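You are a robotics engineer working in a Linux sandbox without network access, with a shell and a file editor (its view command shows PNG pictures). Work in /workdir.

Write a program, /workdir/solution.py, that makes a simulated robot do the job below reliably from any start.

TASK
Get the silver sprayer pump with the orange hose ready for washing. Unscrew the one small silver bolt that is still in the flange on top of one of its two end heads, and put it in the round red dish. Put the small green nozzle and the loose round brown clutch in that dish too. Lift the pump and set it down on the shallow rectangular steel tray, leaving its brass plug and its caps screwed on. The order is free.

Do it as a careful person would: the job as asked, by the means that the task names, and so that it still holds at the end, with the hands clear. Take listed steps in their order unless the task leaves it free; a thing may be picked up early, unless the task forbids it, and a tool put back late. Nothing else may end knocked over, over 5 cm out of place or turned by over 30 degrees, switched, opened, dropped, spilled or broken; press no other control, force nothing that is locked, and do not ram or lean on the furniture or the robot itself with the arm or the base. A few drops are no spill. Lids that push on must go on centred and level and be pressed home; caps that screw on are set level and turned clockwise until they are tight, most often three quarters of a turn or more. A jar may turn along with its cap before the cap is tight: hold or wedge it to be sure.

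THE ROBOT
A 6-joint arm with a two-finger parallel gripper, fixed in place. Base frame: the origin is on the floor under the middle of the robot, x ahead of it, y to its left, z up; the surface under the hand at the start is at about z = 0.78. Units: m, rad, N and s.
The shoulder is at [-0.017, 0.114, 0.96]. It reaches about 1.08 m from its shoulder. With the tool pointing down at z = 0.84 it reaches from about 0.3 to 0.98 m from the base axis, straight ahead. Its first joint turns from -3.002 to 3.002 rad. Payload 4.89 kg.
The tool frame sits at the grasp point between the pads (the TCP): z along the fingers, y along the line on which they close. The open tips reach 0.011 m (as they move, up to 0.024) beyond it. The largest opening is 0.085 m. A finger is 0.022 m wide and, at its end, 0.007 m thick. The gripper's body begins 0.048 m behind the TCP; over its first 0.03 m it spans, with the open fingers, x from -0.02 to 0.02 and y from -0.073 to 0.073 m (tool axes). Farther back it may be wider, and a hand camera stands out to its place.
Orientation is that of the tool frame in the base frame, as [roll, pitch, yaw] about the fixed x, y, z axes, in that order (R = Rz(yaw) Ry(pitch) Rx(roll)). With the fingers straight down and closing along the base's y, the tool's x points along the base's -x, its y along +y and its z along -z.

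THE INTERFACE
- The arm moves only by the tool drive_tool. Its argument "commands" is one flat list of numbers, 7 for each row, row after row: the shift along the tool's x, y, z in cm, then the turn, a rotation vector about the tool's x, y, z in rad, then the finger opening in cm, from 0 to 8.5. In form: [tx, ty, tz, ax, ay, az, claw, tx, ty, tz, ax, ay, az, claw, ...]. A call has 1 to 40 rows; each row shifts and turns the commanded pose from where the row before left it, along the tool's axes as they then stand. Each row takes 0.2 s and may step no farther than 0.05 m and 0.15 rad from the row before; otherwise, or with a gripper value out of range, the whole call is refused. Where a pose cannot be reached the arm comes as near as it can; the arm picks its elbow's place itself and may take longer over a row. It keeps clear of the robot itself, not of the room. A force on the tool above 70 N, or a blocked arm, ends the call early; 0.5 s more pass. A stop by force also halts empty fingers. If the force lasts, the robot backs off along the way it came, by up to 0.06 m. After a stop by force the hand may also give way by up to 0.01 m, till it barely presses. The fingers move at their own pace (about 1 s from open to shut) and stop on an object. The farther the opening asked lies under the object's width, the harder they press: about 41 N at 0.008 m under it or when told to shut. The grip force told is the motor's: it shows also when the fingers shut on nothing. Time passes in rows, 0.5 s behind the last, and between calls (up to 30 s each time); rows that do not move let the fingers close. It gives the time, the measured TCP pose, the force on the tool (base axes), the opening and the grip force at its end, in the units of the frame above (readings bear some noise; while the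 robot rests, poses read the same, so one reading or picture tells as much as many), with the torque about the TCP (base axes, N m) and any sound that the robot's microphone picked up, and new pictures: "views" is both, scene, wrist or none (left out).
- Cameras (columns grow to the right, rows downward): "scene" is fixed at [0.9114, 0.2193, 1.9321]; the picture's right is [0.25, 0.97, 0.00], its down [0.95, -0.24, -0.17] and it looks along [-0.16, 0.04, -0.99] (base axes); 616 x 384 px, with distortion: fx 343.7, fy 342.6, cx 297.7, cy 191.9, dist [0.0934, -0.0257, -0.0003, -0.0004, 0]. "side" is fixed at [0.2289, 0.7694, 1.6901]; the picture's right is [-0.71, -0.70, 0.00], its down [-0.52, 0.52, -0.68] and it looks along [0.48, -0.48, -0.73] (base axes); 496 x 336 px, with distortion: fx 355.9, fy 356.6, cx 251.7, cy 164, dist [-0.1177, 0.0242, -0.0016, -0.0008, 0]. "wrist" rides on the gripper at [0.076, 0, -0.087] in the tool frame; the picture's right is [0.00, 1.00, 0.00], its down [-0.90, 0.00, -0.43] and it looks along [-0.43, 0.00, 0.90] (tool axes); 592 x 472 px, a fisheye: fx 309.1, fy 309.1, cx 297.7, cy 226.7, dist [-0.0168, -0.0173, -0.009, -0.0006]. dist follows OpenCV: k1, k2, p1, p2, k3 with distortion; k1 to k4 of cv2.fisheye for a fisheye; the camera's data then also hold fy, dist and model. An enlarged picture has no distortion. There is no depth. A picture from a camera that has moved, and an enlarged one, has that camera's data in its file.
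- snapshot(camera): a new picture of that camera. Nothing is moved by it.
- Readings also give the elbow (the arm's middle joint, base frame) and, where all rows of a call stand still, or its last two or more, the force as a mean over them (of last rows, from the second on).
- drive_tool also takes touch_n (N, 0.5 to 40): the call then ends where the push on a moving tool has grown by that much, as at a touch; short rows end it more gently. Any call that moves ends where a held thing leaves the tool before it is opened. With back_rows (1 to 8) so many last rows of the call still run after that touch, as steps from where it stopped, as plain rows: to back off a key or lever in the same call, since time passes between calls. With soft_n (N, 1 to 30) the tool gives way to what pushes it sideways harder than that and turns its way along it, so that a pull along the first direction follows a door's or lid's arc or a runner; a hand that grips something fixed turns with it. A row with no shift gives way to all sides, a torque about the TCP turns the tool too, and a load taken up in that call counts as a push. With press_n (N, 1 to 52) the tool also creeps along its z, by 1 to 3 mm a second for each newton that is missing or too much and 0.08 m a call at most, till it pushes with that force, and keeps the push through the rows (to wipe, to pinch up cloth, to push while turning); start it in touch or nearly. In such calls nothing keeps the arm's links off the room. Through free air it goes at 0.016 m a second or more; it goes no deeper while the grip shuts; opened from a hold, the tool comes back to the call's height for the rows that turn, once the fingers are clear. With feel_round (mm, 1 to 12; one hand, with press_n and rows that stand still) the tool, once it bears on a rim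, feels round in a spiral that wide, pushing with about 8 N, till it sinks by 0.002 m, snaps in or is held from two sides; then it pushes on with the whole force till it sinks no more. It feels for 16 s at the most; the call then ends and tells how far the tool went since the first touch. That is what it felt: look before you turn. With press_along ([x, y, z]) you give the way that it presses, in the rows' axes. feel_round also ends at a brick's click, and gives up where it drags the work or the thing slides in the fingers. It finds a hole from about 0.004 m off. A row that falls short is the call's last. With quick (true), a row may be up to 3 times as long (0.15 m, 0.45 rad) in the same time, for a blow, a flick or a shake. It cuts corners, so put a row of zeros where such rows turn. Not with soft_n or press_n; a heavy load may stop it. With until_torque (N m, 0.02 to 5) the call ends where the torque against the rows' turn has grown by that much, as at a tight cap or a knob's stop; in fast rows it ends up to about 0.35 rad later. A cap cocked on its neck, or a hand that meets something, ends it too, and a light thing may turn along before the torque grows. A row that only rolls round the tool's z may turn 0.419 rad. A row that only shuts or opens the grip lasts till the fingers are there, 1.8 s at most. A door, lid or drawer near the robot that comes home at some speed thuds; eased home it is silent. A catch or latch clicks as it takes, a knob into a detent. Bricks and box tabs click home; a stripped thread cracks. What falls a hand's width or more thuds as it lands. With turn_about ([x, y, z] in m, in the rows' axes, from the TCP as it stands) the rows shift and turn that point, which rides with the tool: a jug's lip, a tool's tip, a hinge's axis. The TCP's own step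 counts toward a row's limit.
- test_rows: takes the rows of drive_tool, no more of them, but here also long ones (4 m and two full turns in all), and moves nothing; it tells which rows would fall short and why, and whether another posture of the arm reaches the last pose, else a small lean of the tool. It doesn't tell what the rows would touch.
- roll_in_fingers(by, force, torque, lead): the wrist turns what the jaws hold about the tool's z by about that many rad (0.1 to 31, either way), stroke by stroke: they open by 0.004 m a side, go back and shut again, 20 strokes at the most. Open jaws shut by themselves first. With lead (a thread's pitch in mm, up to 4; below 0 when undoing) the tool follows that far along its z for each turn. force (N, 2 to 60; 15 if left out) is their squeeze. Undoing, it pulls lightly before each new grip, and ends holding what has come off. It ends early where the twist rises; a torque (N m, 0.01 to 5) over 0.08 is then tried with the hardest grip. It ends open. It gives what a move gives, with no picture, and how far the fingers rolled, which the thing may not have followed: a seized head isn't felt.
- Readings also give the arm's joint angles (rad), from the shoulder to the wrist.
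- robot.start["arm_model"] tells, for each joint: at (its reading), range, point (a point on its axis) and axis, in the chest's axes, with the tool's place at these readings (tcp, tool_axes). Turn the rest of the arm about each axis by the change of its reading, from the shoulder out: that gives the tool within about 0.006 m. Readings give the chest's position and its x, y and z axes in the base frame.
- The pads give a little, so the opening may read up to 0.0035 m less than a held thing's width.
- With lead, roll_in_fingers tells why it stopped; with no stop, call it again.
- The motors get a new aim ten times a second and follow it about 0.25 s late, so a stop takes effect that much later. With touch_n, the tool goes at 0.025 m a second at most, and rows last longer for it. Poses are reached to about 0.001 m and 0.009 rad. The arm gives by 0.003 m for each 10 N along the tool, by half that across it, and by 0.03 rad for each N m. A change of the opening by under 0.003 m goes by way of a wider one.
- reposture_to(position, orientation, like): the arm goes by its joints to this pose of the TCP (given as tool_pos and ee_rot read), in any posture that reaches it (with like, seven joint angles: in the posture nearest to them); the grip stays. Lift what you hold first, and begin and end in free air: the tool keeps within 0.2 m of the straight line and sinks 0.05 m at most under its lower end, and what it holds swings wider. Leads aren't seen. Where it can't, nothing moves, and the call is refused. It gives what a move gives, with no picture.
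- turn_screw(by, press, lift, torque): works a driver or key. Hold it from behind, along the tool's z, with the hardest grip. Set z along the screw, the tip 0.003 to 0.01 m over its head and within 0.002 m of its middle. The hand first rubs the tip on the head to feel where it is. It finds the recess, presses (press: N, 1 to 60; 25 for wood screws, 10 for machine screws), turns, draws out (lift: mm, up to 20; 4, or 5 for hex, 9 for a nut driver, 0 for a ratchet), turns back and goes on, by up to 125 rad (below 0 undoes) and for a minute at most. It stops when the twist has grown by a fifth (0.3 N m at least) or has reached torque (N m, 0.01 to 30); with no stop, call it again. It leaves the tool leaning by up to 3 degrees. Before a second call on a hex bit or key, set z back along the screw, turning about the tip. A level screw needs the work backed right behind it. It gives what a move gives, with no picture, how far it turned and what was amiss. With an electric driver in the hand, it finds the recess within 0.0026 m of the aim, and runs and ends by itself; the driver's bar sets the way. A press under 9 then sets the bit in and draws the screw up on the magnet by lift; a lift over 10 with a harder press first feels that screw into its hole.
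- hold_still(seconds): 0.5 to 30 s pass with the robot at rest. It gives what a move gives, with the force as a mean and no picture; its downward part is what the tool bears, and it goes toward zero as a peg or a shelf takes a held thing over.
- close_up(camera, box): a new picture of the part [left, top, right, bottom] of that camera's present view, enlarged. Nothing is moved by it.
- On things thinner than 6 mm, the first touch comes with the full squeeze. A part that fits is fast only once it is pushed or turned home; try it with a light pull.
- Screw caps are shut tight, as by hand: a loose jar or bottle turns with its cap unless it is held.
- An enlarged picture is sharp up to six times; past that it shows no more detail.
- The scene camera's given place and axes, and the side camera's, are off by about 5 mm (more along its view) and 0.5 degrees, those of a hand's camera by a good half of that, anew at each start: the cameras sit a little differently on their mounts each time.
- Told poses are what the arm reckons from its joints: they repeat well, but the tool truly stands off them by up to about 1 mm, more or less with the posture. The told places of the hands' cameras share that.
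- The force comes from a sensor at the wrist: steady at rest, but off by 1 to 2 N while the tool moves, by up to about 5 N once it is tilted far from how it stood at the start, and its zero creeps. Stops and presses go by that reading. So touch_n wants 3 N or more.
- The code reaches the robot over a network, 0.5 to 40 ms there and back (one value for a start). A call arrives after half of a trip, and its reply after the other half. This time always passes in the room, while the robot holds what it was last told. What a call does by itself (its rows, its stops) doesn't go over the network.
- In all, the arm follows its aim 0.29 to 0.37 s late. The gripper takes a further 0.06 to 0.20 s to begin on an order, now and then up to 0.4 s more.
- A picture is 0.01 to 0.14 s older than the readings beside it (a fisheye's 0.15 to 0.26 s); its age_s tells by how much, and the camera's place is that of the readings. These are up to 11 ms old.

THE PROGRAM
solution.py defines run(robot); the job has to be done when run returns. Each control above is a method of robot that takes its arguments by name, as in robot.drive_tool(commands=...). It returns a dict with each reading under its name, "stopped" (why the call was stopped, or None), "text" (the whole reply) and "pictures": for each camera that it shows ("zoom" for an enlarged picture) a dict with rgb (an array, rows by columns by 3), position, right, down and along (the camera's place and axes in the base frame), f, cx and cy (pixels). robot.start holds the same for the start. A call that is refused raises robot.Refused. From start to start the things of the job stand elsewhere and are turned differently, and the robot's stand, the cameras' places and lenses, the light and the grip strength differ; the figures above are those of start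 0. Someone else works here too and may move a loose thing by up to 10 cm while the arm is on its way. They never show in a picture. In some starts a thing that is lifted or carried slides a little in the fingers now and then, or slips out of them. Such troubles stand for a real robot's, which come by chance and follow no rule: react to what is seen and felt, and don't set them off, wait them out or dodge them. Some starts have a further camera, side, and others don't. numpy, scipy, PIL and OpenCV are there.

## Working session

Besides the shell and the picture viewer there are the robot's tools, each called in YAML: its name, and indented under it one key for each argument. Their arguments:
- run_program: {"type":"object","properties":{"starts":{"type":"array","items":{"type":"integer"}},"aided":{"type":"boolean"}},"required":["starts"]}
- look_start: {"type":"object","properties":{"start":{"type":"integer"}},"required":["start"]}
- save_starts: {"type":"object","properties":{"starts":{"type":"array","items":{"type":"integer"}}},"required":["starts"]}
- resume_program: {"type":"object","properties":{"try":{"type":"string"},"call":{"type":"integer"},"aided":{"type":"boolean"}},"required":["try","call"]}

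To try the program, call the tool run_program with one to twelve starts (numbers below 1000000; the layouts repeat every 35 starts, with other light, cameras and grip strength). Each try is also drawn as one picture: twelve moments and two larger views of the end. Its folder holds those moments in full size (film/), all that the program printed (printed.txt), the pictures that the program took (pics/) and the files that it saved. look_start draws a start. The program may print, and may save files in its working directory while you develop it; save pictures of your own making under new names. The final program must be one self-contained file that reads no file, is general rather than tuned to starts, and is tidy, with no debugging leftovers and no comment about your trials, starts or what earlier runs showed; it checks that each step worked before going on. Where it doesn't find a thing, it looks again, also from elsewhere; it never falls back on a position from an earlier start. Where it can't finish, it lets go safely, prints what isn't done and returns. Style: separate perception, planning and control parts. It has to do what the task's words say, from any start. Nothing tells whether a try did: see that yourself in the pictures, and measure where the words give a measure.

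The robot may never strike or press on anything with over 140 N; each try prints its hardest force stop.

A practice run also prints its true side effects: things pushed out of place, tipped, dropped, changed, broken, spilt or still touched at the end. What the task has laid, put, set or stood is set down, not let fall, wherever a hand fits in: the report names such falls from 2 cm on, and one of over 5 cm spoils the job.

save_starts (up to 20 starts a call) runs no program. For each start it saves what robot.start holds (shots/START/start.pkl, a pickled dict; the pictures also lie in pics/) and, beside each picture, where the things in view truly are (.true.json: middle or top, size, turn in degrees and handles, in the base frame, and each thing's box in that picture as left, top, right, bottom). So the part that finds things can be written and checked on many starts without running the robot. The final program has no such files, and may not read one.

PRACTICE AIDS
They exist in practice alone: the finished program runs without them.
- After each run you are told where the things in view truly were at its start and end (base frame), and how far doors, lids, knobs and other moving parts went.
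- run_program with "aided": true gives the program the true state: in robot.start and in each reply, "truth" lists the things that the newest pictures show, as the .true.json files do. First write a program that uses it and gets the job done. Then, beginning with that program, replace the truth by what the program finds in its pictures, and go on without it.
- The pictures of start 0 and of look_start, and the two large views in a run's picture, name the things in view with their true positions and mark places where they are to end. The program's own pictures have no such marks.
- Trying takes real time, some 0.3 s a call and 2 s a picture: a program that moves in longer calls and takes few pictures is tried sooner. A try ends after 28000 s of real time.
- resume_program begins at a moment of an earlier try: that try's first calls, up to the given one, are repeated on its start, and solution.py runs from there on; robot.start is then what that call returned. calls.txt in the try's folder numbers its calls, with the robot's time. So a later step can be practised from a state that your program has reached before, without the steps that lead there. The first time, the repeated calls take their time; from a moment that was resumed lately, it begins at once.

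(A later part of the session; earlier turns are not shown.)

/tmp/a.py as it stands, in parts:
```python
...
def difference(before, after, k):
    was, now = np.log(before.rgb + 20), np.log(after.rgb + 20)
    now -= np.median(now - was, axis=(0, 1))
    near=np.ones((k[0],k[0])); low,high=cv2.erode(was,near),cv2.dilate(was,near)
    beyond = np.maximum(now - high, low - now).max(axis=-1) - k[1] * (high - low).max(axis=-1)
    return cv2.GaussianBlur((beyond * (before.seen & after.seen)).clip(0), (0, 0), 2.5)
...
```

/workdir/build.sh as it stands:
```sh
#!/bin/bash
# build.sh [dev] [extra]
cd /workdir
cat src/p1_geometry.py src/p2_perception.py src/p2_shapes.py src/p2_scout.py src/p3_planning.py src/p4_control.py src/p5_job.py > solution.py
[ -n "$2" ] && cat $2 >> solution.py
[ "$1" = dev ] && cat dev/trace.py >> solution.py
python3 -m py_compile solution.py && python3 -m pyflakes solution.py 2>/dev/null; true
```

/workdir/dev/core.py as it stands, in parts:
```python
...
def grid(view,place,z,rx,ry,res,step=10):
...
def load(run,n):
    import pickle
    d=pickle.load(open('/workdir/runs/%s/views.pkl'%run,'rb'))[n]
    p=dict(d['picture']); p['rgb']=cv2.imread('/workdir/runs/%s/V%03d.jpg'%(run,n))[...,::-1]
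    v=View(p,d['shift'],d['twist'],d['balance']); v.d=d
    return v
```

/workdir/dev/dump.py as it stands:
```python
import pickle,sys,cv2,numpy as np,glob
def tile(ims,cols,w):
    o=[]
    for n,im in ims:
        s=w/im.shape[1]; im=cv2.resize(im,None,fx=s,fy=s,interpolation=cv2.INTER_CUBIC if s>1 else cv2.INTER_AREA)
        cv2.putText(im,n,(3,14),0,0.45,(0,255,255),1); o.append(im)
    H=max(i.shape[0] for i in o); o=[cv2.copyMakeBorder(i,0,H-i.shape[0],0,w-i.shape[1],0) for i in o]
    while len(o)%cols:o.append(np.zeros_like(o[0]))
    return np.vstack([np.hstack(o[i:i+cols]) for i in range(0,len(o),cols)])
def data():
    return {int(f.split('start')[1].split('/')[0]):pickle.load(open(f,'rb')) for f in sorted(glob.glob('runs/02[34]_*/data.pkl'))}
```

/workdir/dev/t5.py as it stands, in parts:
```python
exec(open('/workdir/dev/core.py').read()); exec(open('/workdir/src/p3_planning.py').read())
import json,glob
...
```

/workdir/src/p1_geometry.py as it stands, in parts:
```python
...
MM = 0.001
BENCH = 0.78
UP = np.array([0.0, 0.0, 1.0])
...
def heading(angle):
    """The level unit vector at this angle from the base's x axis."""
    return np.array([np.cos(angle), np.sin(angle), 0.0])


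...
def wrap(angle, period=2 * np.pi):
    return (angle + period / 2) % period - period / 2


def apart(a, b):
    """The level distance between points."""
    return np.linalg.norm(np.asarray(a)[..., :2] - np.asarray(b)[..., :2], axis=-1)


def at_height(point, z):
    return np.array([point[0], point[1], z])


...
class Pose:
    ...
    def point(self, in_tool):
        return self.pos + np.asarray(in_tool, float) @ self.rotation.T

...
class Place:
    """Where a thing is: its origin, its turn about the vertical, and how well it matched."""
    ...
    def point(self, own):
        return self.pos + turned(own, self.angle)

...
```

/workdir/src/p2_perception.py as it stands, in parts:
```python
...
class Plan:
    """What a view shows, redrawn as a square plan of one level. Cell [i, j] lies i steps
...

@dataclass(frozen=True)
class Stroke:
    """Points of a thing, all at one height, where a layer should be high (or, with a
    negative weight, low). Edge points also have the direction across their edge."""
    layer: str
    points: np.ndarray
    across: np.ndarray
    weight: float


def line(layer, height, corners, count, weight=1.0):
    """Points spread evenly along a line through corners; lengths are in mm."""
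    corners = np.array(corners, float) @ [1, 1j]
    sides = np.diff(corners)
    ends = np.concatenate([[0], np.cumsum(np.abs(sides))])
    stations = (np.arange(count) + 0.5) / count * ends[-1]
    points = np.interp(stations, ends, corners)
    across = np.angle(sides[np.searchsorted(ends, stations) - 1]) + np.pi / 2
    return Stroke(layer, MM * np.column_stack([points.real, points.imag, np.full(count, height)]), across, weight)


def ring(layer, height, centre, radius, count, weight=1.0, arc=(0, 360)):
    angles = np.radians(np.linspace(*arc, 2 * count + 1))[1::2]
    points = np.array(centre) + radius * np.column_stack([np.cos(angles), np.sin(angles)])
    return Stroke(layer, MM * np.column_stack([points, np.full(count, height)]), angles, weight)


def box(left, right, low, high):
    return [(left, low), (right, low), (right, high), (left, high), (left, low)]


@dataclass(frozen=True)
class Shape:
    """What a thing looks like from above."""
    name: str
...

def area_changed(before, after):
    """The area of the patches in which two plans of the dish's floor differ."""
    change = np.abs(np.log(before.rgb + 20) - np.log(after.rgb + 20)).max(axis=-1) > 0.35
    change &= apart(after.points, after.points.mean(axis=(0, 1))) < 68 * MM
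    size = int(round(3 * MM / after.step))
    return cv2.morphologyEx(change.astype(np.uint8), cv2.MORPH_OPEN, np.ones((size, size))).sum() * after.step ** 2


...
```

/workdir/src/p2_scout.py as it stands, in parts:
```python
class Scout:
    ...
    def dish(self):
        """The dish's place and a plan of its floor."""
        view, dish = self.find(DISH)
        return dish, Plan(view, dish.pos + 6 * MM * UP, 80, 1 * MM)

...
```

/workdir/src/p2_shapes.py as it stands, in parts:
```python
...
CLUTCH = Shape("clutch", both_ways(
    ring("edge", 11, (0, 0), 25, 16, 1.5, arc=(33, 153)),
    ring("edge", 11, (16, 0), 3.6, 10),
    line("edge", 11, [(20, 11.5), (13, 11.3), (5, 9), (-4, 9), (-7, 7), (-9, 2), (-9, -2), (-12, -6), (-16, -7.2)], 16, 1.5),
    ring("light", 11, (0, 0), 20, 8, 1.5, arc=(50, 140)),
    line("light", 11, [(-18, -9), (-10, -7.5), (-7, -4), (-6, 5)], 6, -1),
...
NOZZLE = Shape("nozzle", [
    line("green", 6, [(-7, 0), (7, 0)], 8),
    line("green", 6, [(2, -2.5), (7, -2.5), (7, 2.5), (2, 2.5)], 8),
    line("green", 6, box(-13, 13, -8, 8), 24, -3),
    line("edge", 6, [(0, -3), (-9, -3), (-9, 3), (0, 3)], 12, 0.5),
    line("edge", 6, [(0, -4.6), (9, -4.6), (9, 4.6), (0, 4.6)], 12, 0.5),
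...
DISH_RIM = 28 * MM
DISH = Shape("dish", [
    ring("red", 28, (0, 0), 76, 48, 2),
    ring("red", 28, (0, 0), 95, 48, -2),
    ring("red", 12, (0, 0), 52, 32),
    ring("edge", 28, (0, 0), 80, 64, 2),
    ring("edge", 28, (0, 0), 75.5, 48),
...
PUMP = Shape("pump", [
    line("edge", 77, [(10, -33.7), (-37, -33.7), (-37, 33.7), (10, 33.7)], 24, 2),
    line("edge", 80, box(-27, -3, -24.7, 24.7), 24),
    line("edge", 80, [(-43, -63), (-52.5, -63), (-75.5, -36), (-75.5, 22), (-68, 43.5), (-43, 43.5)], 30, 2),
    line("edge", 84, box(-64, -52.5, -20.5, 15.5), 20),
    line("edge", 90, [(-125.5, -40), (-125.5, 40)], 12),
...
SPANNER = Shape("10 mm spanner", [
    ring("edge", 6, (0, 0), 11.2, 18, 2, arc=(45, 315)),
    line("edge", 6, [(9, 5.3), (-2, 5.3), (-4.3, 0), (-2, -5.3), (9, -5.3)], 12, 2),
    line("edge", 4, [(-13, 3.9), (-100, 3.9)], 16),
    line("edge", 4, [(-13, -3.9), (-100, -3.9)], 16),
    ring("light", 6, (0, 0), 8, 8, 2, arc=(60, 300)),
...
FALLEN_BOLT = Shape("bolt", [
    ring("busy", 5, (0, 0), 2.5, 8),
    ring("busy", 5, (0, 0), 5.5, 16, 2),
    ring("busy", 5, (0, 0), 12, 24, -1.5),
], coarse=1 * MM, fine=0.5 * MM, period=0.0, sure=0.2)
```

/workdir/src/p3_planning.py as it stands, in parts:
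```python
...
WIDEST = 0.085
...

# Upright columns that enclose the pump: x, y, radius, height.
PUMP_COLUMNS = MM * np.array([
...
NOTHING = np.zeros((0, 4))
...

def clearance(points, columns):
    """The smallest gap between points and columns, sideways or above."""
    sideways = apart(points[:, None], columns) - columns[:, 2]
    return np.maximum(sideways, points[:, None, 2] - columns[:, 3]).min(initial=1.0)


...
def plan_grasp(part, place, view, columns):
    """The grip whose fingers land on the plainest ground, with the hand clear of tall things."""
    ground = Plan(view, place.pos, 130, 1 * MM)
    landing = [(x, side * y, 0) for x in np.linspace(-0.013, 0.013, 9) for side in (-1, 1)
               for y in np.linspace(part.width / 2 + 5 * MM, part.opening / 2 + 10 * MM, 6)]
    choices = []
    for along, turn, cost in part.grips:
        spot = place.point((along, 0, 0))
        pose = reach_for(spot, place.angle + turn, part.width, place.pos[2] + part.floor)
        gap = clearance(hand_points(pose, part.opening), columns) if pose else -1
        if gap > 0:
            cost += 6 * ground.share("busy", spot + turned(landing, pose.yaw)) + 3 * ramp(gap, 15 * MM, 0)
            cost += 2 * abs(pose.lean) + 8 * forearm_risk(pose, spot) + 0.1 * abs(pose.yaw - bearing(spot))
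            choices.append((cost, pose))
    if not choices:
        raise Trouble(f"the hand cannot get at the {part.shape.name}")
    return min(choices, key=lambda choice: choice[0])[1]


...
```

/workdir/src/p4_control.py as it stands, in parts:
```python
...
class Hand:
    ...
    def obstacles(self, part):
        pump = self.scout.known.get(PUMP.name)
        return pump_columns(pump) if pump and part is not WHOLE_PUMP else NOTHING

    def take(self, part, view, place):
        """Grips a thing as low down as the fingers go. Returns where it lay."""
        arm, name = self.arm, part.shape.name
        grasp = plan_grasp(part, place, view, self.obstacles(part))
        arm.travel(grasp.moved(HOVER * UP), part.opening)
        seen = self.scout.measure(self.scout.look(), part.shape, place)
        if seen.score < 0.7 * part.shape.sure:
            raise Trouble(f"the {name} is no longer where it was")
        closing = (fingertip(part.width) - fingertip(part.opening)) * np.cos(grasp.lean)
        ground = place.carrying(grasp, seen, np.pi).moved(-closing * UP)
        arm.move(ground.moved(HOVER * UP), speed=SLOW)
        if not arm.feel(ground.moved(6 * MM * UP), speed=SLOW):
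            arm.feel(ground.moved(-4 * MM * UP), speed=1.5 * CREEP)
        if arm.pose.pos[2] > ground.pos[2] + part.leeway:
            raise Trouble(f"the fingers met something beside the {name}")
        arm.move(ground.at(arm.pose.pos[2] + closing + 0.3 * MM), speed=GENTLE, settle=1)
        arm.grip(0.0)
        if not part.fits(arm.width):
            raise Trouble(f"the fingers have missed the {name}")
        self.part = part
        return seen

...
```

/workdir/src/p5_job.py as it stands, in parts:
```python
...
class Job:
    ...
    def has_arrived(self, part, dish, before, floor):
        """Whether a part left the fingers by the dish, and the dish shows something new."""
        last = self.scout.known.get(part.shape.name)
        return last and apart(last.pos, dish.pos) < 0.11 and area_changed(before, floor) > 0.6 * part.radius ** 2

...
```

```bash
cd /workdir; cat > dev/ed.py <<'E'
def sub(f,a,b,n=1):
    f='/workdir/src/'+f if '/' not in f else f
    s=open(f).read(); assert s.count(a)==n,(f,a,s.count(a)); open(f,'w').write(s.replace(a,b))
def cut(f,a,b,new):
    f='/workdir/src/'+f
    s=open(f).read(); i=s.index(a); j=s.index(b,i+1) if b else len(s); open(f,'w').write(s[:i]+new+s[j:])
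E
python3 - <<'E'
exec(open('/workdir/dev/ed.py').read())
cut('p2_perception.py','def area_changed',None,'''def difference(before, after, slack, discount=0.0):
    """How far each cell of a plan differs from all within slack cells in an earlier one, whatever
    the exposure. With a discount, changes count for less where there was much to be seen."""
    was, now = np.log(before.rgb + 20), np.log(after.rgb + 20)
    now -= np.median(now - was, axis=(0, 1))
    near = np.ones((2 * slack + 1,) * 2)
    low, high = cv2.erode(was, near), cv2.dilate(was, near)
    beyond = np.maximum(now - high, low - now).max(axis=-1) - discount * (high - low).max(axis=-1)
    return cv2.GaussianBlur((beyond * (before.seen & after.seen)).clip(0), (0, 0), 2.5)


def area_changed(before, after):
    """The area in which two plans of the dish's floor differ."""
    inside = apart(after.points, after.points.mean(axis=(0, 1))) < 66 * MM
    return np.sum(difference(before, after, 1)[inside] > 0.25) * after.step ** 2


def newcomers(before, after, centre):
    """The middles of small patches that differ between two views from one pose, clearest first."""
    old, new = (Plan(view, centre + 5 * MM * UP, 200, 1 * MM) for view in (before, after))
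    change = difference(old, new, 3, 0.3) * (apart(new.points, centre) < 0.2)
    count, labels = cv2.connectedComponents((change > 0.08).astype(np.uint8))
    patches = sorted((labels == label for label in range(1, count)), key=lambda patch: -change[patch].max())
    return [at_height(np.average(new.points[patch], axis=0, weights=change[patch]), BENCH)
            for patch in patches if 10 < patch.sum() < 900]
''')
cut('p3_planning.py','@dataclass(frozen=True)\nclass Part','# Upright columns','''@dataclass(frozen=True)
class Part:
    """How a thing is taken. A grip is the hand's yaw to it, how far ahead of the thing's origin
    the fingers close, and a cost. The fingertips come down on something at the height of floor,
    or up to leeway above that. Laid in the dish, the thing changes at least a patch of its picture."""
    shape: Shape
    grips: list
    opening: float
    width: float
    held: tuple
    radius: float
    patch: float = 0.0
    floor: float = 0.0
    leeway: float = 4 * MM
    weight: float = 0.0

    def fits(self, width):
        return self.held[0] <= width <= self.held[1]


ALL_ROUND = np.radians(range(0, 360, 10))
LOOSE_CLUTCH = Part(CLUTCH, [(turn, 0.0, 0.3 * abs(wrap(turn, np.pi))) for turn in ALL_ROUND],
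                    opening=0.066, width=0.05, held=(0.04, 0.056), radius=26 * MM, patch=1200 * MM ** 2)
LOOSE_NOZZLE = Part(NOZZLE, [(half + turn, 0.0, abs(turn)) for half in (0, np.pi) for turn in (0, -0.3, 0.3)],
                    opening=0.024, width=0.009, held=(0.004, 0.02), radius=9 * MM, patch=60 * MM ** 2)
LOOSE_BOLT = Part(FALLEN_BOLT, [(turn, side * 7 * MM, abs(side)) for turn in ALL_ROUND for side in (0, -1, 1)],
                  opening=0.028, width=0.01, held=(0.003, 0.02), radius=9 * MM, patch=12 * MM ** 2)
LOOSE_SPANNER = Part(SPANNER, [(np.pi, 0.058, 0.0), (np.pi, 0.048, 0.3), (np.pi, 0.038, 0.6)],
                     opening=0.024, width=0.008, held=(0.005, 0.011), radius=11 * MM)
WHOLE_PUMP = Part(PUMP, [(0.0, -0.023, 0.0), (np.pi, 0.023, 3.0)],
                  opening=WIDEST, width=0.079, held=(0.074, 0.082), radius=0.15,
                  floor=65 * MM, leeway=25 * MM, weight=22.0)

''')
sub('p3_planning.py','''    for along, turn, cost in part.grips:
        spot = place.point((along, 0, 0))
''','''    for turn, ahead, cost in part.grips:
        spot = place.point(ahead * heading(turn))
''')
sub('p3_planning.py','''def clearance(points''','''def dish_column(dish):
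    return np.array([[*dish.pos[:2], 81 * MM, BENCH + DISH_RIM]])


def clearance(points''')
sub('p4_control.py','''        grasp = plan_grasp(part, place, view, self.obstacles(part))
''','''        dish = self.scout.known.get(DISH.name)
        grasp = plan_grasp(part, place, view, np.vstack([self.obstacles(part), dish_column(dish) if dish else NOTHING]))
''')
sub('p5_job.py','0.6 * part.radius ** 2','part.patch')
E
./build.sh dev
```

```text
(no output)
```

run_program:
  starts: [2,1,20,17]

```text
start 2: the program ran to its end; ended at 604 s after 282 calls; force stops 0; side effects: none; picture: runs/029_start2/film.png
truly, at the start (base frame, m): green nozzle middle [0.644, 0.36, 0.784], turned -158.0 degrees; red tank lid middle [0.89, 0.212, 0.794], turned -177.0 degrees; sprayer pump middle [0.77, 0.475, 0.825], turned -82.0 degrees; steel parts tray middle [0.45, 0.23, 0.791], turned -90.0 degrees; loose clutch middle [0.646, 0.32, 0.785], turned -90.0 degrees; small screwdriver middle [0.595, 0.049, 0.786], turned 162.0 degrees; blue rag middle [0.72, 0.067, 0.793]; 4.5 mm T-handle hex key middle [0.666, -0.032, 0.785], turned -80.0 degrees; long T-spanner middle [0.702, -0.014, 0.796], turned 16.0 degrees; 3 mm T-handle hex key middle [0.714, -0.048, 0.787], turned -117.0 degrees; 10 mm spanner middle [0.729, 0.332, 0.783], turned -92.0 degrees; 4 mm T-handle hex key middle [0.794, -0.009, 0.785], turned -86.0 degrees; steel pin middle [0.8, 0.034, 0.789], turned -172.0 degrees; grease cup middle [0.775, 0.381, 0.833], turned 98.0 degrees; 3 mm T-handle hex key middle [0.822, -0.03, 0.787], turned -98.0 degrees; long socket screw middle [0.859, 0.192, 0.788], turned 105.0 degrees
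truly, at the end (base frame, m): green nozzle middle [0.841, 0.206, 0.788], turned 140.0 degrees; red tank lid middle [0.89, 0.212, 0.794], turned -177.0 degrees; right head's rear bolt hole middle [0.567, 0.291, 0.85], turned 2.0 degrees; sprayer pump middle [0.448, 0.23, 0.827], turned 2.0 degrees; steel parts tray middle [0.45, 0.231, 0.791], turned -90.0 degrees; loose clutch middle [0.889, 0.206, 0.796], turned -149.0 degrees; drain plug middle [0.447, 0.284, 0.866], turned 2.0 degrees; oil cap middle [0.445, 0.318, 0.829], turned 2.0 degrees; grease cup middle [0.354, 0.22, 0.836], turned -178.0 degrees; grease cup middle [0.542, 0.226, 0.835], turned -178.0 degrees; clutch drum middle [0.45, 0.153, 0.829], turned to 0.3 degrees (shut 0.0, open 360.0); short T-spanner middle [0.544, 0.51, 0.786], turned 18.0 degrees; 10 mm spanner middle [0.727, 0.332, 0.783], turned -92.0 degrees; small screwdriver middle [0.595, 0.049, 0.786], turned 162.0 degrees; clutch rotor middle [0.425, 0.675, 0.84], turned to -0.0 degrees (shut 0.0, open 360.0); blue rag middle [0.72, 0.067, 0.793]
truly, parts that move: clutch drum turns from 0 (shut) to 360 (open) degrees: 0 at the start, 0 to 0.3 on the way, 0.3 at the end; clutch rotor turns from 0 (shut) to 360 (open) degrees: 0 at the start, 0 to 0 on the way, -0 at the end; primer bulb slides from 0 (shut) to 6 (open) mm: -0 at the start, -0 to -0 on the way, -0 at the end

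start 1: the program ran to its end; ended at 622 s after 305 calls; force stops 0; side effects: tool box was pushed out of place; picture: runs/029_start1/film.png
truly, at the start (base frame, m): red tank lid middle [1.081, 0.044, 0.794], turned 96.0 degrees; sprayer pump middle [0.769, 0.475, 0.825], turned -82.0 degrees; steel parts tray middle [0.45, 0.23, 0.791], turned -90.0 degrees; loose clutch middle [0.646, 0.321, 0.785], turned -90.0 degrees; clutch rotor middle [0.425, 0.675, 0.84], turned to -0.0 degrees (shut 0.0, open 360.0); primer bulb middle [0.395, 0.738, 0.873], slid to -0.0 (shut 0.0, open 0.006); stripped engine middle [0.451, 0.697, 0.844], turned -90.0 degrees; choke lever middle [0.437, 0.771, 0.893], turned to 0.0 degrees (shut 0.0, open 60.0); short T-spanner middle [0.544, 0.51, 0.786], turned 18.0 degrees
truly, at the end (base frame, m): green nozzle middle [1.072, 0.094, 0.788], turned -166.0 degrees; red tank lid middle [1.081, 0.044, 0.794], turned 96.0 degrees; right head's rear bolt hole middle [0.688, -0.375, 0.845], turned -147.0 degrees; sprayer pump middle [0.758, -0.26, 0.822], turned -147.0 degrees; steel parts tray middle [0.45, 0.23, 0.791], turned -90.0 degrees; loose clutch middle [1.054, 0.058, 0.793], turned -162.0 degrees; teal screwdriver middle [0.822, -0.443, 0.943], turned -38.0 degrees; yellow screwdriver middle [0.809, -0.461, 0.943], turned -40.0 degrees; drain plug middle [0.788, -0.306, 0.861], turned -147.0 degrees; 12 mm spanner middle [0.793, -0.478, 0.938], turned -38.0 degrees; 19 mm plug spanner middle [0.764, -0.494, 0.945], turned -39.0 degrees; oil cap middle [0.806, -0.334, 0.823], turned -147.0 degrees; tool tray middle [0.769, -0.519, 0.942], turned -38.0 degrees; grease cup middle [0.675, -0.306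, 0.83], turned 33.0 degrees; grease cup middle [0.832, -0.203, 0.83], turned 33.0 degrees; cleaning brush middle [0.75, -0.536, 0.94], turned 142.0 degrees
truly, parts that move: clutch rotor turns from 0 (shut) to 360 (open) degrees: -0 at the start, -0 to -0 on the way, 0 at the end; primer bulb slides from 0 (shut) to 6 (open) mm: -0 at the start, -0 to -0 on the way, -0 at the end; choke lever turns from 0 (shut) to 60 (open) degrees: 0 at the start, 0 to 0 on the way, -0 at the end; clutch drum turns from 0 (shut) to 360 (open) degrees: 0 at the start, 0 to 0 on the way, -0 at the end; starter handle slides from 0 (shut) to 450 (open) mm: -0 at the start, -0 to -0 on the way, -0 at the end
While trying to put the nozzle in the dish: the fingers have missed the nozzle.

start 20: the program ran to its end; ended at 543 s after 254 calls; force stops 0; side effects: none; picture: runs/029_start20/film.png
truly, at the start (base frame, m): green nozzle middle [0.644, 0.36, 0.784], turned -158.0 degrees; red tank lid middle [1.049, -0.021, 0.794], turned 0.0 degrees; sprayer pump middle [0.769, 0.475, 0.825], turned -82.0 degrees; steel parts tray middle [0.45, 0.23, 0.791], turned -90.0 degrees; loose clutch middle [0.646, 0.321, 0.785], turned -90.0 degrees; green screwdriver middle [0.755, -0.314, 0.941], turned -58.0 degrees; cleaning brush middle [0.806, -0.294, 0.94], turned 122.0 degrees; 19 mm plug spanner middle [0.834, -0.258, 0.945], turned -59.0 degrees; tool tray middle [0.831, -0.285, 0.942], turned -58.0 degrees; yellow screwdriver middle [0.888, -0.24, 0.943], turned -59.0 degrees; long T-spanner middle [0.702, -0.014, 0.796], turned 16.0 degrees; 24 mm spanner middle [0.48, -0.372, 0.787], turned -88.0 degrees; 12 mm spanner middle [0.868, -0.252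, 0.938], turned -58.0 degrees; teal screwdriver middle [0.906, -0.227, 0.943], turned -57.0 degrees; 4.5 mm T-handle hex key middle [0.666, -0.032, 0.785], turned -80.0 degrees; small screwdriver middle [0.595, 0.049, 0.786], turned 162.0 degrees
truly, at the end (base frame, m): red tank lid middle [1.049, -0.021, 0.794], turned 0.0 degrees; right head's rear bolt hole middle [0.571, 0.29, 0.851], turned 0.0 degrees; sprayer pump middle [0.45, 0.233, 0.826], turned 0.0 degrees; steel parts tray middle [0.45, 0.23, 0.791], turned -90.0 degrees; loose clutch middle [1.023, -0.017, 0.797], turned -153.0 degrees; drain plug middle [0.45, 0.286, 0.866], turned 0.0 degrees; oil cap middle [0.45, 0.321, 0.83], turned 0.0 degrees; grease cup middle [0.544, 0.226, 0.834], turned -180.0 degrees; grease cup middle [0.356, 0.225, 0.834], turned -180.0 degrees; short T-spanner middle [0.544, 0.51, 0.786], turned 18.0 degrees; 10 mm spanner middle [0.729, 0.333, 0.783], turned -92.0 degrees; small screwdriver middle [0.595, 0.049, 0.786], turned 162.0 degrees; clutch rotor middle [0.425, 0.675, 0.84], turned to -0.0 degrees (shut 0.0, open 360.0); blue rag middle [0.72, 0.067, 0.793]; stripped engine middle [0.451, 0.697, 0.844], turned -90.0 degrees; clutch rotor middle [0.661, 0.635, 0.846], turned to 0.0 degrees (shut 0.0, open 360.0)
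truly, parts that move: clutch drum turns from 0 (shut) to 360 (open) degrees: 0 at the start, 0 to 0 on the way, -0 at the end; clutch rotor turns from 0 (shut) to 360 (open) degrees: 0 at the start, 0 to 0 on the way, -0 at the end; primer bulb slides from 0 (shut) to 6 (open) mm: -0 at the start, -0 to -0 on the way, -0 at the end; choke lever turns from 0 (shut) to 60 (open) degrees: 0 at the start, 0 to 0 on the way, -0 at the end; starter handle slides from 0 (shut) to 450 (open) mm: -0 at the start, -0 to -0 on the way, -0 at the end; clutch rotor turns from 0 (shut) to 360 (open) degrees: -0 at the start, -0 to -0 on the way, -0 at the end; clutch rotor turns from 0 (shut) to 360 (open) degrees: 0 at the start, 0 to 0 on the way, 0 at the end
While trying to unscrew the bolt and put it in the dish: what the fingers held has slipped out.
While trying to set the pump in the tray: what the fingers held has slipped out.

start 17: the program ran to its end; ended at 521 s after 232 calls; force stops 0; side effects: none; picture: runs/029_start17/film.png
truly, at the start (base frame, m): green nozzle middle [0.644, 0.36, 0.784], turned -158.0 degrees; red tank lid middle [1.062, 0.002, 0.794], turned 117.0 degrees; sprayer pump middle [0.77, 0.475, 0.825], turned -82.0 degrees; steel parts tray middle [0.45, 0.23, 0.791], turned -90.0 degrees; loose clutch middle [0.646, 0.32, 0.785], turned -90.0 degrees; clutch drum middle [0.693, 0.464, 0.825], turned to 0.0 degrees (shut 0.0, open 360.0); short T-spanner middle [0.544, 0.51, 0.786], turned 18.0 degrees; grease cup middle [0.775, 0.381, 0.833], turned 98.0 degrees; 10 mm spanner middle [0.729, 0.332, 0.783], turned -92.0 degrees; clutch rotor middle [0.661, 0.635, 0.846], turned to 0.0 degrees (shut 0.0, open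 360.0); drain plug middle [0.822, 0.482, 0.865], turned -82.0 degrees; grease cup middle [0.749, 0.567, 0.833], turned 98.0 degrees; head bolt middle [0.843, 0.363, 0.853], turned -82.0 degrees; stripped engine middle [0.451, 0.697, 0.844], turned -90.0 degrees; clutch rotor middle [0.425, 0.675, 0.84], turned to -0.0 degrees (shut 0.0, open 360.0); valve cover middle [0.693, 0.593, 0.787], turned -70.0 degrees
truly, at the end (base frame, m): green nozzle middle [1.027, -0.024, 0.793], turned 161.0 degrees; red tank lid middle [1.062, 0.002, 0.794], turned 117.0 degrees; right head's rear bolt hole middle [0.57, 0.289, 0.851], turned 0.0 degrees; sprayer pump middle [0.449, 0.232, 0.826], turned 0.0 degrees; steel parts tray middle [0.45, 0.23, 0.791], turned -90.0 degrees; loose clutch middle [1.036, 0.008, 0.795], turned -99.0 degrees; drain plug middle [0.449, 0.286, 0.866], turned 0.0 degrees; oil cap middle [0.449, 0.32, 0.83], turned 0.0 degrees; grease cup middle [0.543, 0.225, 0.834], turned 180.0 degrees; grease cup middle [0.355, 0.225, 0.834], turned 180.0 degrees; clutch drum middle [0.449, 0.155, 0.826], turned to -0.0 degrees (shut 0.0, open 360.0); short T-spanner middle [0.544, 0.51, 0.786], turned 18.0 degrees; 10 mm spanner middle [0.729, 0.332, 0.783], turned -92.0 degrees; small screwdriver middle [0.595, 0.049, 0.786], turned 162.0 degrees; clutch rotor middle [0.425, 0.675, 0.84], turned to -0.0 degrees (shut 0.0, open 360.0); blue rag middle [0.72, 0.067, 0.793]
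truly, parts that move: clutch drum turns from 0 (shut) to 360 (open) degrees: 0 at the start, 0 to 0 on the way, -0 at the end; clutch rotor turns from 0 (shut) to 360 (open) degrees: 0 at the start, 0 to 0 on the way, 0 at the end; clutch rotor turns from 0 (shut) to 360 (open) degrees: -0 at the start, -0 to -0 on the way, -0 at the end; clutch rotor turns from 0 (shut) to 360 (open) degrees: 0 at the start, 0 to 0 on the way, -0 at the end; primer bulb slides from 0 (shut) to 6 (open) mm: -0 at the start, -0 to -0 on the way, -0 at the end; starter handle slides from 0 (shut) to 450 (open) mm: -0 at the start, -0 to -0 on the way, -0 at the end; choke lever turns from 0 (shut) to 60 (open) degrees: 0 at the start, 0 to 0 on the way, 0 at the end
```

```bash
cd /workdir; sed -n '/> set_pump_in_tray/,$p' runs/029_start1/log.txt | cut -c1-190; cat runs/029_start1/printed.txt
```

```text
 546.3 > set_pump_in_tray 
 546.3  > find  tray
 546.3   candidates V tray -> [P(762.7 -330.0 780.0 a-57.9 s0.38) P(876.3 -259.6 780.0 a-57.9 s0.32) P(361.3 270.8 780.0 a11.6 s0.28)] 
 546.3   . #266 rows 21  -> [ 779.8 -336.8 1001.6] F[ 0.2  0.7 -0.5] Mz 0.03 w18.2 
 554.7   . #267 rows 2  -> [ 777.3 -337.   999.5] F[-0.5 -0.2 -0.2] Mz 0.02 w18.2 
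 555.7   locate V75 tray P(762.7 -330.0 780.0 a-57.9 s0.38) 0.13 -> P(761.1 -260.4 780.0 a-57.7 s0.42) 
 555.7   . #269 rows 4  -> [ 776.5 -266.1  999.6] F[ 0.5  0.2 -0.5] Mz 0.02 w18.2 
 557.5   locate V76 tray P(761.1 -260.4 780.0 a-57.7 s0.42) 0.13 -> P(768.5 -326.5 780.0 a-57.7 s0.38) 
 557.5   . #271 rows 4  -> [ 783.1 -333.5  999.8] F[ 0.6  1.2 -0.6] Mz 0.01 w18.2 
 559.5   locate V77 tray P(768.5 -326.5 780.0 a-57.7 s0.38) 0.13 -> P(753.3 -264.9 780.0 a-57.3 s0.43) 
 559.5   locate V78 tray P(753.3 -264.9 780.0 a-57.3 s0.43) 0.008 0.3 -> P(754.9 -263.3 780.0 a-57.3 s0.44) 
 559.5  find -> [V77 P(754.9 -263.3 780.0 a-57.3 s0.44)] 
 559.5  > find  pump
 559.5   . #274 rows 25  -> [780.9 488.8 996.5] F[ 0.8  0.8 -1. ] Mz 0.02 w18.2 
 566.0   . #275 rows 2  -> [ 778.5  488.4 1000.2] F[ 1.1  0.6 -0.3] Mz 0.02 w18.2 
 567.0   locate V79 pump P(803.7 480.6 780.0 a8.4 s0.56) 0.13 -> P(803.7 479.9 780.0 a8.6 s0.60) 
 567.0   locate V80 pump P(803.7 479.9 780.0 a8.6 s0.60) 0.008 0.3 -> P(803.7 480.9 780.0 a8.7 s0.57) 
 567.0  find -> [V79 P(803.7 480.9 780.0 a8.7 s0.57)] 
 567.0  > take  pump V79 P(803.7 480.9 780.0 a8.7 s0.57)
 567.0   plan_grasp pump P(803.7 480.9 780.0 a8.7 s0.57) V79 [[1078.1   45.1   81.   808. ]] -> T(781.0 477.4 857.9 y8.7 l0.0) 
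 567.0   . #278 rows 10  -> [781.4 476.8 918.2] F[ 0.5  0.9 -0.2] Mz 0.01 w85.1 
 571.3   locate V81 pump P(803.7 480.9 780.0 a8.7 s0.57) 0.008 0.3 -> P(804.4 480.9 780.0 a8.4 s0.53) 
 571.3   . #280 rows 1  -> [782.1 477.4 915.8] F[1.4 1.3 0. ] Mz 0.04 w85.1 
 572.9   . #281 rows 11 touch -> [782.1 477.  862.4] F[ 0.5  0.6 -0.9] Mz 0.01 w85.1 
 575.6   . #282 rows 9 touch -> [782.3 477.3 856.6] F[0.8 0.5 0.7] Mz 0.01 w85.1 stopped in row 8: the force on the tool changed by as much as was asked; the commanded pos
 577.8   . #283 rows 3  -> [781.1 477.7 858.9] F[ 0.5  0.3 -0.6] Mz 0.02 w85.1 
 579.0   . #284 rows 3  -> [781.5 476.6 859.6] F[-3.5 -5.2  2.8] Mz 0.07 w79.2 
 580.6  take -> P(804.4 480.9 780.0 a8.4 s0.53) 
 580.6  . #285 rows 8  -> [781.8 476.9 862. ] F[  0.1   0.5 -23. ] Mz 0.02 w79.2 
 582.8  . #286 rows 40  -> [882.1 -14.  899.8] F[ -4.3  14.5 -21.4] Mz -1.15 w79.2 
 591.4  . #287 rows 16  -> [ 923.2 -203.5  901.5] F[ -0.3  12.6 -18.2] Mz -0.65 w79.2 
 595.1  locate V82 tray P(754.9 -263.3 780.0 a-57.3 s0.44) 0.13 0.6 -> P(721.3 -386.0 780.0 a-89.4 s0.14) 
 595.1  > lower_pump  P(804.4 480.9 780.0 a8.4 s0.53) T(781.5 476.6 859.6 y8.6 l-0.1) P(754.9 -263.3 780.0 a-57.3 s0.44)
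 595.1   . #289 rows 15  -> [ 766.  -273.9  900.8] F[  6.7   5.8 -23.2] Mz 0.52 w79.2 
 599.2   locate V83 pump P(779.7 -292.7 821.2 a-56.1 s0.53) 0.015 0.2 -> P(780.4 -294.9 821.2 a-55.4 s0.38) 
 599.2   . #291 rows 3  -> [ 765.4 -272.6  901.3] F[  5.9   4.3 -23.1] Mz 0.43 w79.2 
 601.2   . #292 rows 26 touch -> [ 764.9 -272.2  860.9] F[  3.2   2.9 -22.3] Mz 0.21 w79.2 stopped in row 25: the force on the tool changed by as much as was asked; the commanded po
 606.7  > release 
 606.7   . #293 rows 3  -> [ 762.9 -274.   861.1] F[1.8 1.  0.2] Mz 0.03 w85.1 
 607.9   . #294 rows 6  -> [ 764.  -273.2  891.2] F[ 1.1  0.3 -0.6] Mz 0.02 w85.1 
 609.7  > find  pump
 609.7   . #295 rows 12  -> [ 741.4 -283.5 1000.9] F[ 0.9  0.6 -0.4] Mz 0.01 w85.1 
 612.7   . #296 rows 2  -> [ 740.6 -282.6  999.6] F[ 0.3  0.7 -0.9] Mz 0.01 w85.1 
 613.7   locate V84 pump P(765.0 -272.4 780.0 a0.0 s0.00) 0.13 -> P(776.4 -290.8 780.0 a-57.0 s0.48) 
 613.7   locate V85 pump P(776.4 -290.8 780.0 a-57.0 s0.48) 0.008 0.3 -> P(777.1 -290.8 780.0 a-56.6 s0.44) 
 613.7  find -> [V84 P(777.1 -290.8 780.0 a-56.6 s0.44)] 
 613.7  > pump_height  P(777.1 -290.8 780.0 a-56.6 s0.44)
 613.7   . #299 rows 8  -> [ 793.8 -315.1 1000.2] F[ 0.4  0.3 -0.9] Mz 0.01 w85.1 
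 617.7   locate V87 port P(676.0 -357.5 780.0 a0.0 s0.00) 0.01 -> P(677.8 -355.4 780.0 a0.0 s0.62) 
 617.7   locate V88 port P(878.2 -224.1 780.0 a0.0 s0.00) 0.01 -> P(876.1 -223.6 780.0 a0.0 s0.60) 
 617.7  pump_height -> -0.003975 
 617.7 > let_go 
 617.7  > release 
 617.7   . #303 rows 3  -> [ 793.8 -315.1 1000.2] F[ 0.4  0.3 -1. ] Mz 0.01 w85.1 
 619.0   . #304 rows 6  -> [ 793.8 -315.2 1029.4] F[ 0.3  0.4 -0.7] Mz 0.03 w85.1 
 620.8  . #305 rows 1  -> [ 793.8 -315.2 1029.3] F[ 0.2  0.4 -0.3] Mz 0.02 w85.1 
While trying to put the nozzle in the dish: the fingers have missed the nozzle.
```

View /workdir/runs/029_start1/film.png

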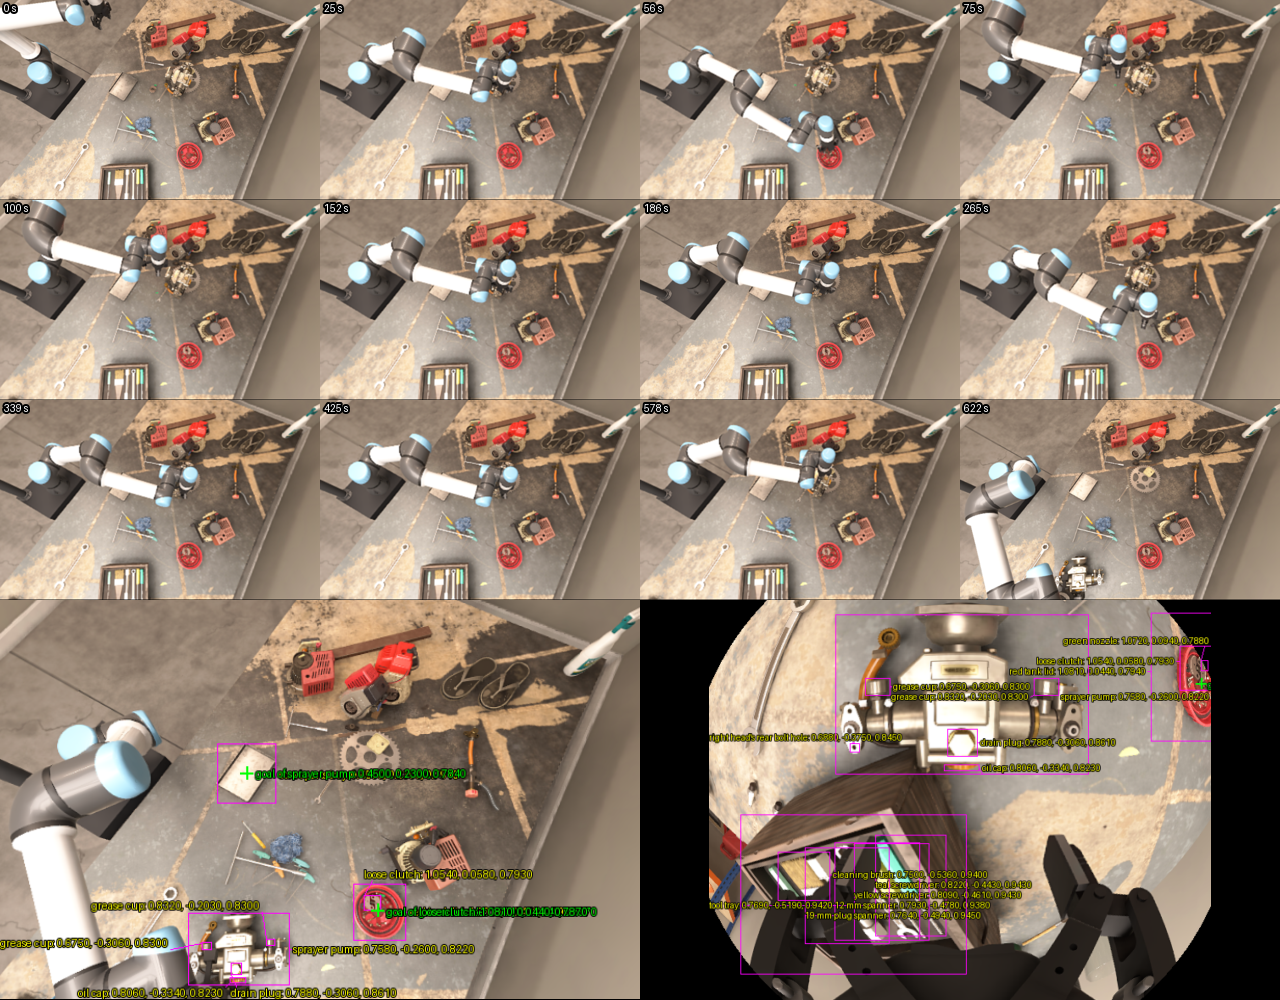

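```bash
cd /workdir; f(){ grep -v "locate\|plan_\|> find\|find ->" | cut -c1-170; }; echo START20; sed -n '/> lay_in_dish  bolt/,$p' runs/029_start20/log.txt | grep -v "locate V.* \(dish\|port\)" | cut -c1-175 | grep -v "\. #.*w[0-9.]* $"; echo; echo START1; sed -n '/> put_in_dish  nozzle/,/> put_in_dish  bolt/p' runs/029_start1/log.txt | grep -v "locate V.* dish" | cut -c1-175 | head -40; for s in 1 2 17 20; do grep -o "hardest press[^.]*\.[0-9]* *[^.]*" runs/029_start$s/calls.txt | tail -1; grep "area_changed\|pump_height ->" runs/029_start$s/log.txt | awk '{printf "%s ", $NF}'; echo; done
```

```text
START20
 437.5  > lay_in_dish  bolt P(1046.5 -21.4 780.0 a0.0 s0.65)  0.0374
 437.5   plan_release bolt P(1046.5 -21.4 780.0 a0.0 s0.65)  arr -> T(1058.2 -14.0 824.1 y-41.4 l31.5) 
 437.5   . #193 rows 36  -> [1036.9   23.7  863.9] F[-1.   0.3 -1.7] Mz -0.02 w0.0 stopped in row 33: the held thing left the tool; the commanded pose is now the measured on
 445.0  ! lay_in_dish Slipped('what the fingers held has slipped out')
 445.0 ! put_in_dish Slipped('what the fingers held has slipped out')
 445.0 > let_go 
 445.0  > release 
 449.2 > put_in_dish  bolt
 449.2  > find  dish
 451.5  find -> [V52 P(1047.1 -20.8 780.0 a0.0 s0.65)] 
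 451.5  area_changed   -> 0.000389 
 451.5 > tidy_spanner 
 451.5 > set_pump_in_tray 
 451.5  > find  tray
 451.5   candidates V tray -> [P(464.8 232.3 780.0 a-90.0 s0.43) P(128.8 -113.9 780.0 a-89.8 s0.25) P(379.9 -82.1 780.0 a80.5 s0.23)] 
 458.6   locate V54 tray P(464.8 232.3 780.0 a-90.0 s0.43) 0.13 -> P(449.5 229.3 780.0 a-90.2 s0.48) 
 458.6   locate V55 tray P(449.5 229.3 780.0 a-90.2 s0.48) 0.008 0.3 -> P(449.8 229.3 780.0 a-90.1 s0.54) 
 458.6  find -> [V54 P(449.8 229.3 780.0 a-90.1 s0.54)] 
 458.6  > find  pump
 462.4   locate V56 pump P(805.2 479.4 780.0 a8.1 s0.54) 0.13 -> P(805.8 478.7 780.0 a8.1 s0.52) 
 462.4   locate V57 pump P(805.8 478.7 780.0 a8.1 s0.52) 0.008 0.3 -> P(805.8 479.4 780.0 a7.8 s0.54) 
 462.4  find -> [V56 P(805.8 479.4 780.0 a7.8 s0.54)] 
 462.4  > take  pump V56 P(805.8 479.4 780.0 a7.8 s0.54)
 462.4   plan_grasp pump P(805.8 479.4 780.0 a7.8 s0.54) V56 [[1047.1  -20.8   81.   808. ]] -> T(783.0 476.2 857.9 y7.8 l0.0) 
 466.4   locate V58 pump P(805.8 479.4 780.0 a7.8 s0.54) 0.008 0.3 -> P(805.2 478.8 780.0 a7.8 s0.51) 
 470.7   . #212 rows 9 touch -> [781.9 476.3 855.2] F[-1.1  0.5  0.5] Mz 0.00 w84.9 stopped in row 9: the force on the tool changed by as much as was asked; the commanded pos
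 475.9  take -> P(805.2 478.8 780.0 a7.8 s0.51) 
 478.1  . #216 rows 27  -> [745.2 362.4 900.2] F[-0.2  0.   0.3] Mz -0.03 w0.0 stopped in row 16: the held thing left the tool; the commanded pose is now the measured on
 481.7 ! set_pump_in_tray Slipped('what the fingers held has slipped out')
 481.7 > let_go 
 481.7  > release 
 485.8 > set_pump_in_tray 
 485.8  > find  tray
 488.6   locate V59 tray P(449.8 229.3 780.0 a-90.1 s0.54) 0.13 -> P(449.2 229.4 780.0 a-90.1 s0.46) 
 488.6   locate V60 tray P(449.2 229.4 780.0 a-90.1 s0.46) 0.008 0.3 -> P(449.4 229.6 780.0 a-90.1 s0.52) 
 488.6  find -> [V59 P(449.4 229.6 780.0 a-90.1 s0.52)] 
 488.6  > find  pump
 492.0   locate V61 pump P(745.4 362.5 780.0 a0.0 s0.00) 0.13 -> P(818.0 399.2 780.0 a7.9 s0.45) 
 494.6   locate V62 pump P(818.0 399.2 780.0 a7.9 s0.45) 0.13 -> P(818.0 399.2 780.0 a7.9 s0.57) 
 494.6   locate V63 pump P(818.0 399.2 780.0 a7.9 s0.57) 0.008 0.3 -> P(818.0 399.8 780.0 a7.9 s0.56) 
 494.6  find -> [V62 P(818.0 399.8 780.0 a7.9 s0.56)] 
 494.6  > take  pump V62 P(818.0 399.8 780.0 a7.9 s0.56)
 494.6   plan_grasp pump P(818.0 399.8 780.0 a7.9 s0.56) V62 [[1047.1  -20.8   81.   808. ]] -> T(795.3 396.6 857.9 y7.9 l0.0) 
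 498.8   locate V64 pump P(818.0 399.8 780.0 a7.9 s0.56) 0.008 0.3 -> P(818.0 399.8 780.0 a7.7 s0.54) 
 503.3   . #232 rows 9 touch -> [795.6 396.5 856.3] F[-0.8 -0.1  0.4] Mz 0.00 w85.2 stopped in row 9: the force on the tool changed by as much as was asked; the commanded pos
 508.4  take -> P(818.0 399.8 780.0 a7.7 s0.54) 
 516.1  locate V65 tray P(449.4 229.6 780.0 a-90.1 s0.52) 0.13 0.6 -> P(449.9 227.7 780.0 a-89.5 s0.33) 
 516.1  > lower_pump  P(818.0 399.8 780.0 a7.7 s0.54) T(794.7 396.2 858.3 y7.7 l-0.1) P(449.4 229.6 780.0 a-90.1 s0.52)
 520.1   locate V66 pump P(448.8 265.8 820.5 a90.1 s0.54) 0.015 0.2 -> P(448.5 262.8 820.5 a89.7 s0.39) 
 522.0   . #241 rows 26 touch -> [450.3 245.6 864.5] F[ -0.5   0.2 -20.8] Mz 0.00 w78.9 stopped in row 22: the force on the tool changed by as much as was asked; the commanded
 526.9  > release 
 530.0  > find  pump
 534.4   locate V67 pump P(450.3 245.7 780.0 a0.0 s0.00) 0.13 -> P(449.7 267.3 780.0 a89.9 s0.47) 
 534.4   locate V68 pump P(449.7 267.3 780.0 a89.9 s0.47) 0.008 0.3 -> P(450.5 268.0 780.0 a90.0 s0.44) 
 534.4  find -> [V67 P(450.5 268.0 780.0 a90.0 s0.44)] 
 534.4  > pump_height  P(450.5 268.0 780.0 a90.0 s0.44)
 538.9  pump_height -> 0.00143 
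 538.9 > let_go 
 538.9  > release 

START1
  66.8 > put_in_dish  nozzle
  66.8  > find  dish
  66.8   . #42 rows 2  -> [1016.2   42.3  999.6] F[ 1.5  0.3 -1. ] Mz -0.04 w59.1 
  67.9  find -> [V19 P(1077.5 45.3 780.0 a0.0 s0.73)] 
  67.9  > fetch  nozzle P(1077.5 45.3 780.0 a0.0 s0.73)
  67.9   > find  nozzle
  67.9    candidates V nozzle -> [] 
  67.9    . #46 rows 16  -> [ 598.8  298.8 1119.5] F[ 0.8 -0.2 -1.1] Mz -0.01 w59.1 
  71.8    . #47 rows 2  -> [ 600.   300.7 1120.5] F[ 0.3 -0.1 -0.7] Mz 0.00 w59.1 
  72.8    candidates V21 nozzle -> [P(641.2 359.8 780.0 a21.7 s0.82)] 
  72.8    . #49 rows 8  -> [653.8 367.7 999.5] F[ 0.9  0.5 -0.6] Mz 0.02 w59.1 
  75.2    locate V22 nozzle P(641.2 359.8 780.0 a21.7 s0.82) 0.13 -> P(642.9 359.0 780.0 a21.6 s0.83) 
  75.2    locate V23 nozzle P(642.9 359.0 780.0 a21.6 s0.83) 0.008 0.3 -> P(642.6 359.8 780.0 a22.3 s0.88) 
  75.2   find -> [V22 P(642.6 359.8 780.0 a22.3 s0.88)] 
  75.2   > take  nozzle V22 P(642.6 359.8 780.0 a22.3 s0.88)
  75.2    plan_grasp nozzle P(642.6 359.8 780.0 a22.3 s0.88) V22 arr -> T(642.6 359.8 804.4 y22.3 l0.0) 
  75.2    . #52 rows 6  -> [642.  359.6 864.9] F[ 0.6  0.2 -0.3] Mz 0.02 w24.1 
  77.2    locate V25 nozzle P(642.6 359.8 780.0 a22.3 s0.88) 0.008 0.3 -> P(643.9 360.6 780.0 a22.2 s0.83) 
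  77.2    . #55 rows 1  -> [643.8 360.5 863.8] F[ 0.6  0.  -0.3] Mz 0.03 w24.1 
  78.0    . #56 rows 11 touch -> [643.6 360.6 810. ] F[0.9 0.3 0.2] Mz 0.02 w24.1 
  80.8    . #57 rows 9 touch -> [644.1 360.9 803.6] F[ 1.4 -0.1  0.3] Mz 0.01 w24.1 stopped in row 8: the force on the tool changed by as much as was asked; the commanded pos
  83.0    . #58 rows 2  -> [643.  360.2 804.7] F[1.  0.2 0. ] Mz 0.02 w24.1 
  84.0    . #59 rows 3  -> [643.  360.2 804.7] F[ 0.6  0.2 -0.2] Mz 0.02 w0.0 
  85.5   ! take Trouble('the fingers have missed the nozzle')
  85.5  ! fetch Trouble('the fingers have missed the nozzle')
  85.5 ! put_in_dish Trouble('the fingers have missed the nozzle')
  85.5 > let_go 
  85.5  > release 
  85.5   . #60 rows 3  -> [643.  360.2 804.7] F[ 0.3  0.  -0.2] Mz 0.01 w7.9 
  86.9   . #61 rows 6  -> [643.5 360.6 834.5] F[-0.1  0.7 -0.7] Mz 0.00 w7.9 
  88.7  . #62 rows 5  -> [ 643.3  360.6 1000. ] F[ 1.3 -0.1 -0.8] Mz 0.02 w7.9 
  90.3 > put_in_dish  nozzle
  90.3  > find  dish
  90.3   . #63 rows 16  -> [1014.1   40.6 1000. ] F[ 0.6  1.  -0.7] Mz -0.09 w7.9 
  94.1   . #64 rows 2  -> [1017.2   42.7 1000.3] F[ 0.1  0.2 -0.1] Mz -0.01 w7.9 
  95.1  find -> [V26 P(1077.5 45.7 780.0 a0.0 s0.72)] 
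  95.1  > fetch  nozzle P(1077.5 45.7 780.0 a0.0 s0.72)
  95.1   > find  nozzle
  95.1    . #67 rows 16  -> [656.3 368.1 998. ] F[ 0.8  0.5 -0.2] Mz 0.01 w7.9 
  99.0    . #68 rows 2  -> [ 655.5  367.7 1000.4] F[ 0.9  0.  -0.1] Mz 0.02 w7.9 
0.002679 0.001634 0.000145 -0.003975 
0.002526 0.000252 0.000133 0.001532 
0.002706 0.000284 0.000218 0.0009966 
0.001935 0.000276 0.000389 0.00143 
```

```bash
cd /workdir; cat > dev/dishes.py <<'E'
import sys,re,glob
exec(open('/workdir/dev/core.py').read())
rows=[]
for run in sys.argv[1:]:
    L=open('/workdir/runs/%s/log.txt'%run).read()
    m=re.findall(r'locate V(\d+) dish P\([^)]*\) 0.008 0.3 -> P\(([-\d.]+) ([-\d.]+)',L)
    part=L[:L.index('> take_bolt_out')]
    k=len(re.findall(r'locate V(\d+) dish P\([^)]*\) 0.008 0.3',part))
    ims=[]
    for n,x,y in (m[k-1],m[-1]):
        v=load(run,int(n)); im=grid(v,Place(np.array([float(x),float(y),780])*MM),0.79,(-90,90),(-90,90),0.45,0)
        cv2.putText(im,run[4:]+' V'+n,(3,14),0,0.5,(0,255,255),1); ims.append(im)
    rows.append(np.vstack(ims))
while len(rows)>4 and len(rows)%4: rows.append(np.zeros_like(rows[0]))
cv2.imwrite('/workdir/v/a.png',np.vstack([np.hstack(rows[i:i+4]) for i in range(0,len(rows),4)]))
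E
python3 dev/dishes.py 029_start1 029_start2 029_start17 029_start20; head -c 600 runs/029_start1/calls.txt; tail -3 runs/029_start1/calls.txt | cut -c1-300
```

```text
1 0.1 s snapshot
2 8.8 s drive_tool
3 8.8 s snapshot
4 9.8 s close_up
5 12.6 s drive_tool
6 12.6 s snapshot
7 12.6 s close_up
8 12.7 s close_up
9 17.3 s drive_tool
10 17.3 s snapshot
11 17.3 s close_up
12 24.9 s drive_tool
13 25.0 s snapshot
14 25.0 s close_up
15 25.1 s snapshot
16 29.5 s drive_tool
17 29.5 s snapshot
18 29.5 s close_up
19 29.6 s snapshot
20 33.6 s drive_tool
21 33.6 s snapshot
22 36.0 s drive_tool
23 36.0 s snapshot
24 36.1 s close_up
25 38.4 s drive_tool
26 38.4 s snapshot
27 38.4 s close_up
28 39.3 s drive_tool
29 42.1 s drive_tool
30 44.1 s drive_tool
31 45.5 s drive_tool
303 619.0 s drive_tool
304 620.8 s drive_tool
305 621.6 s drive_tool
```

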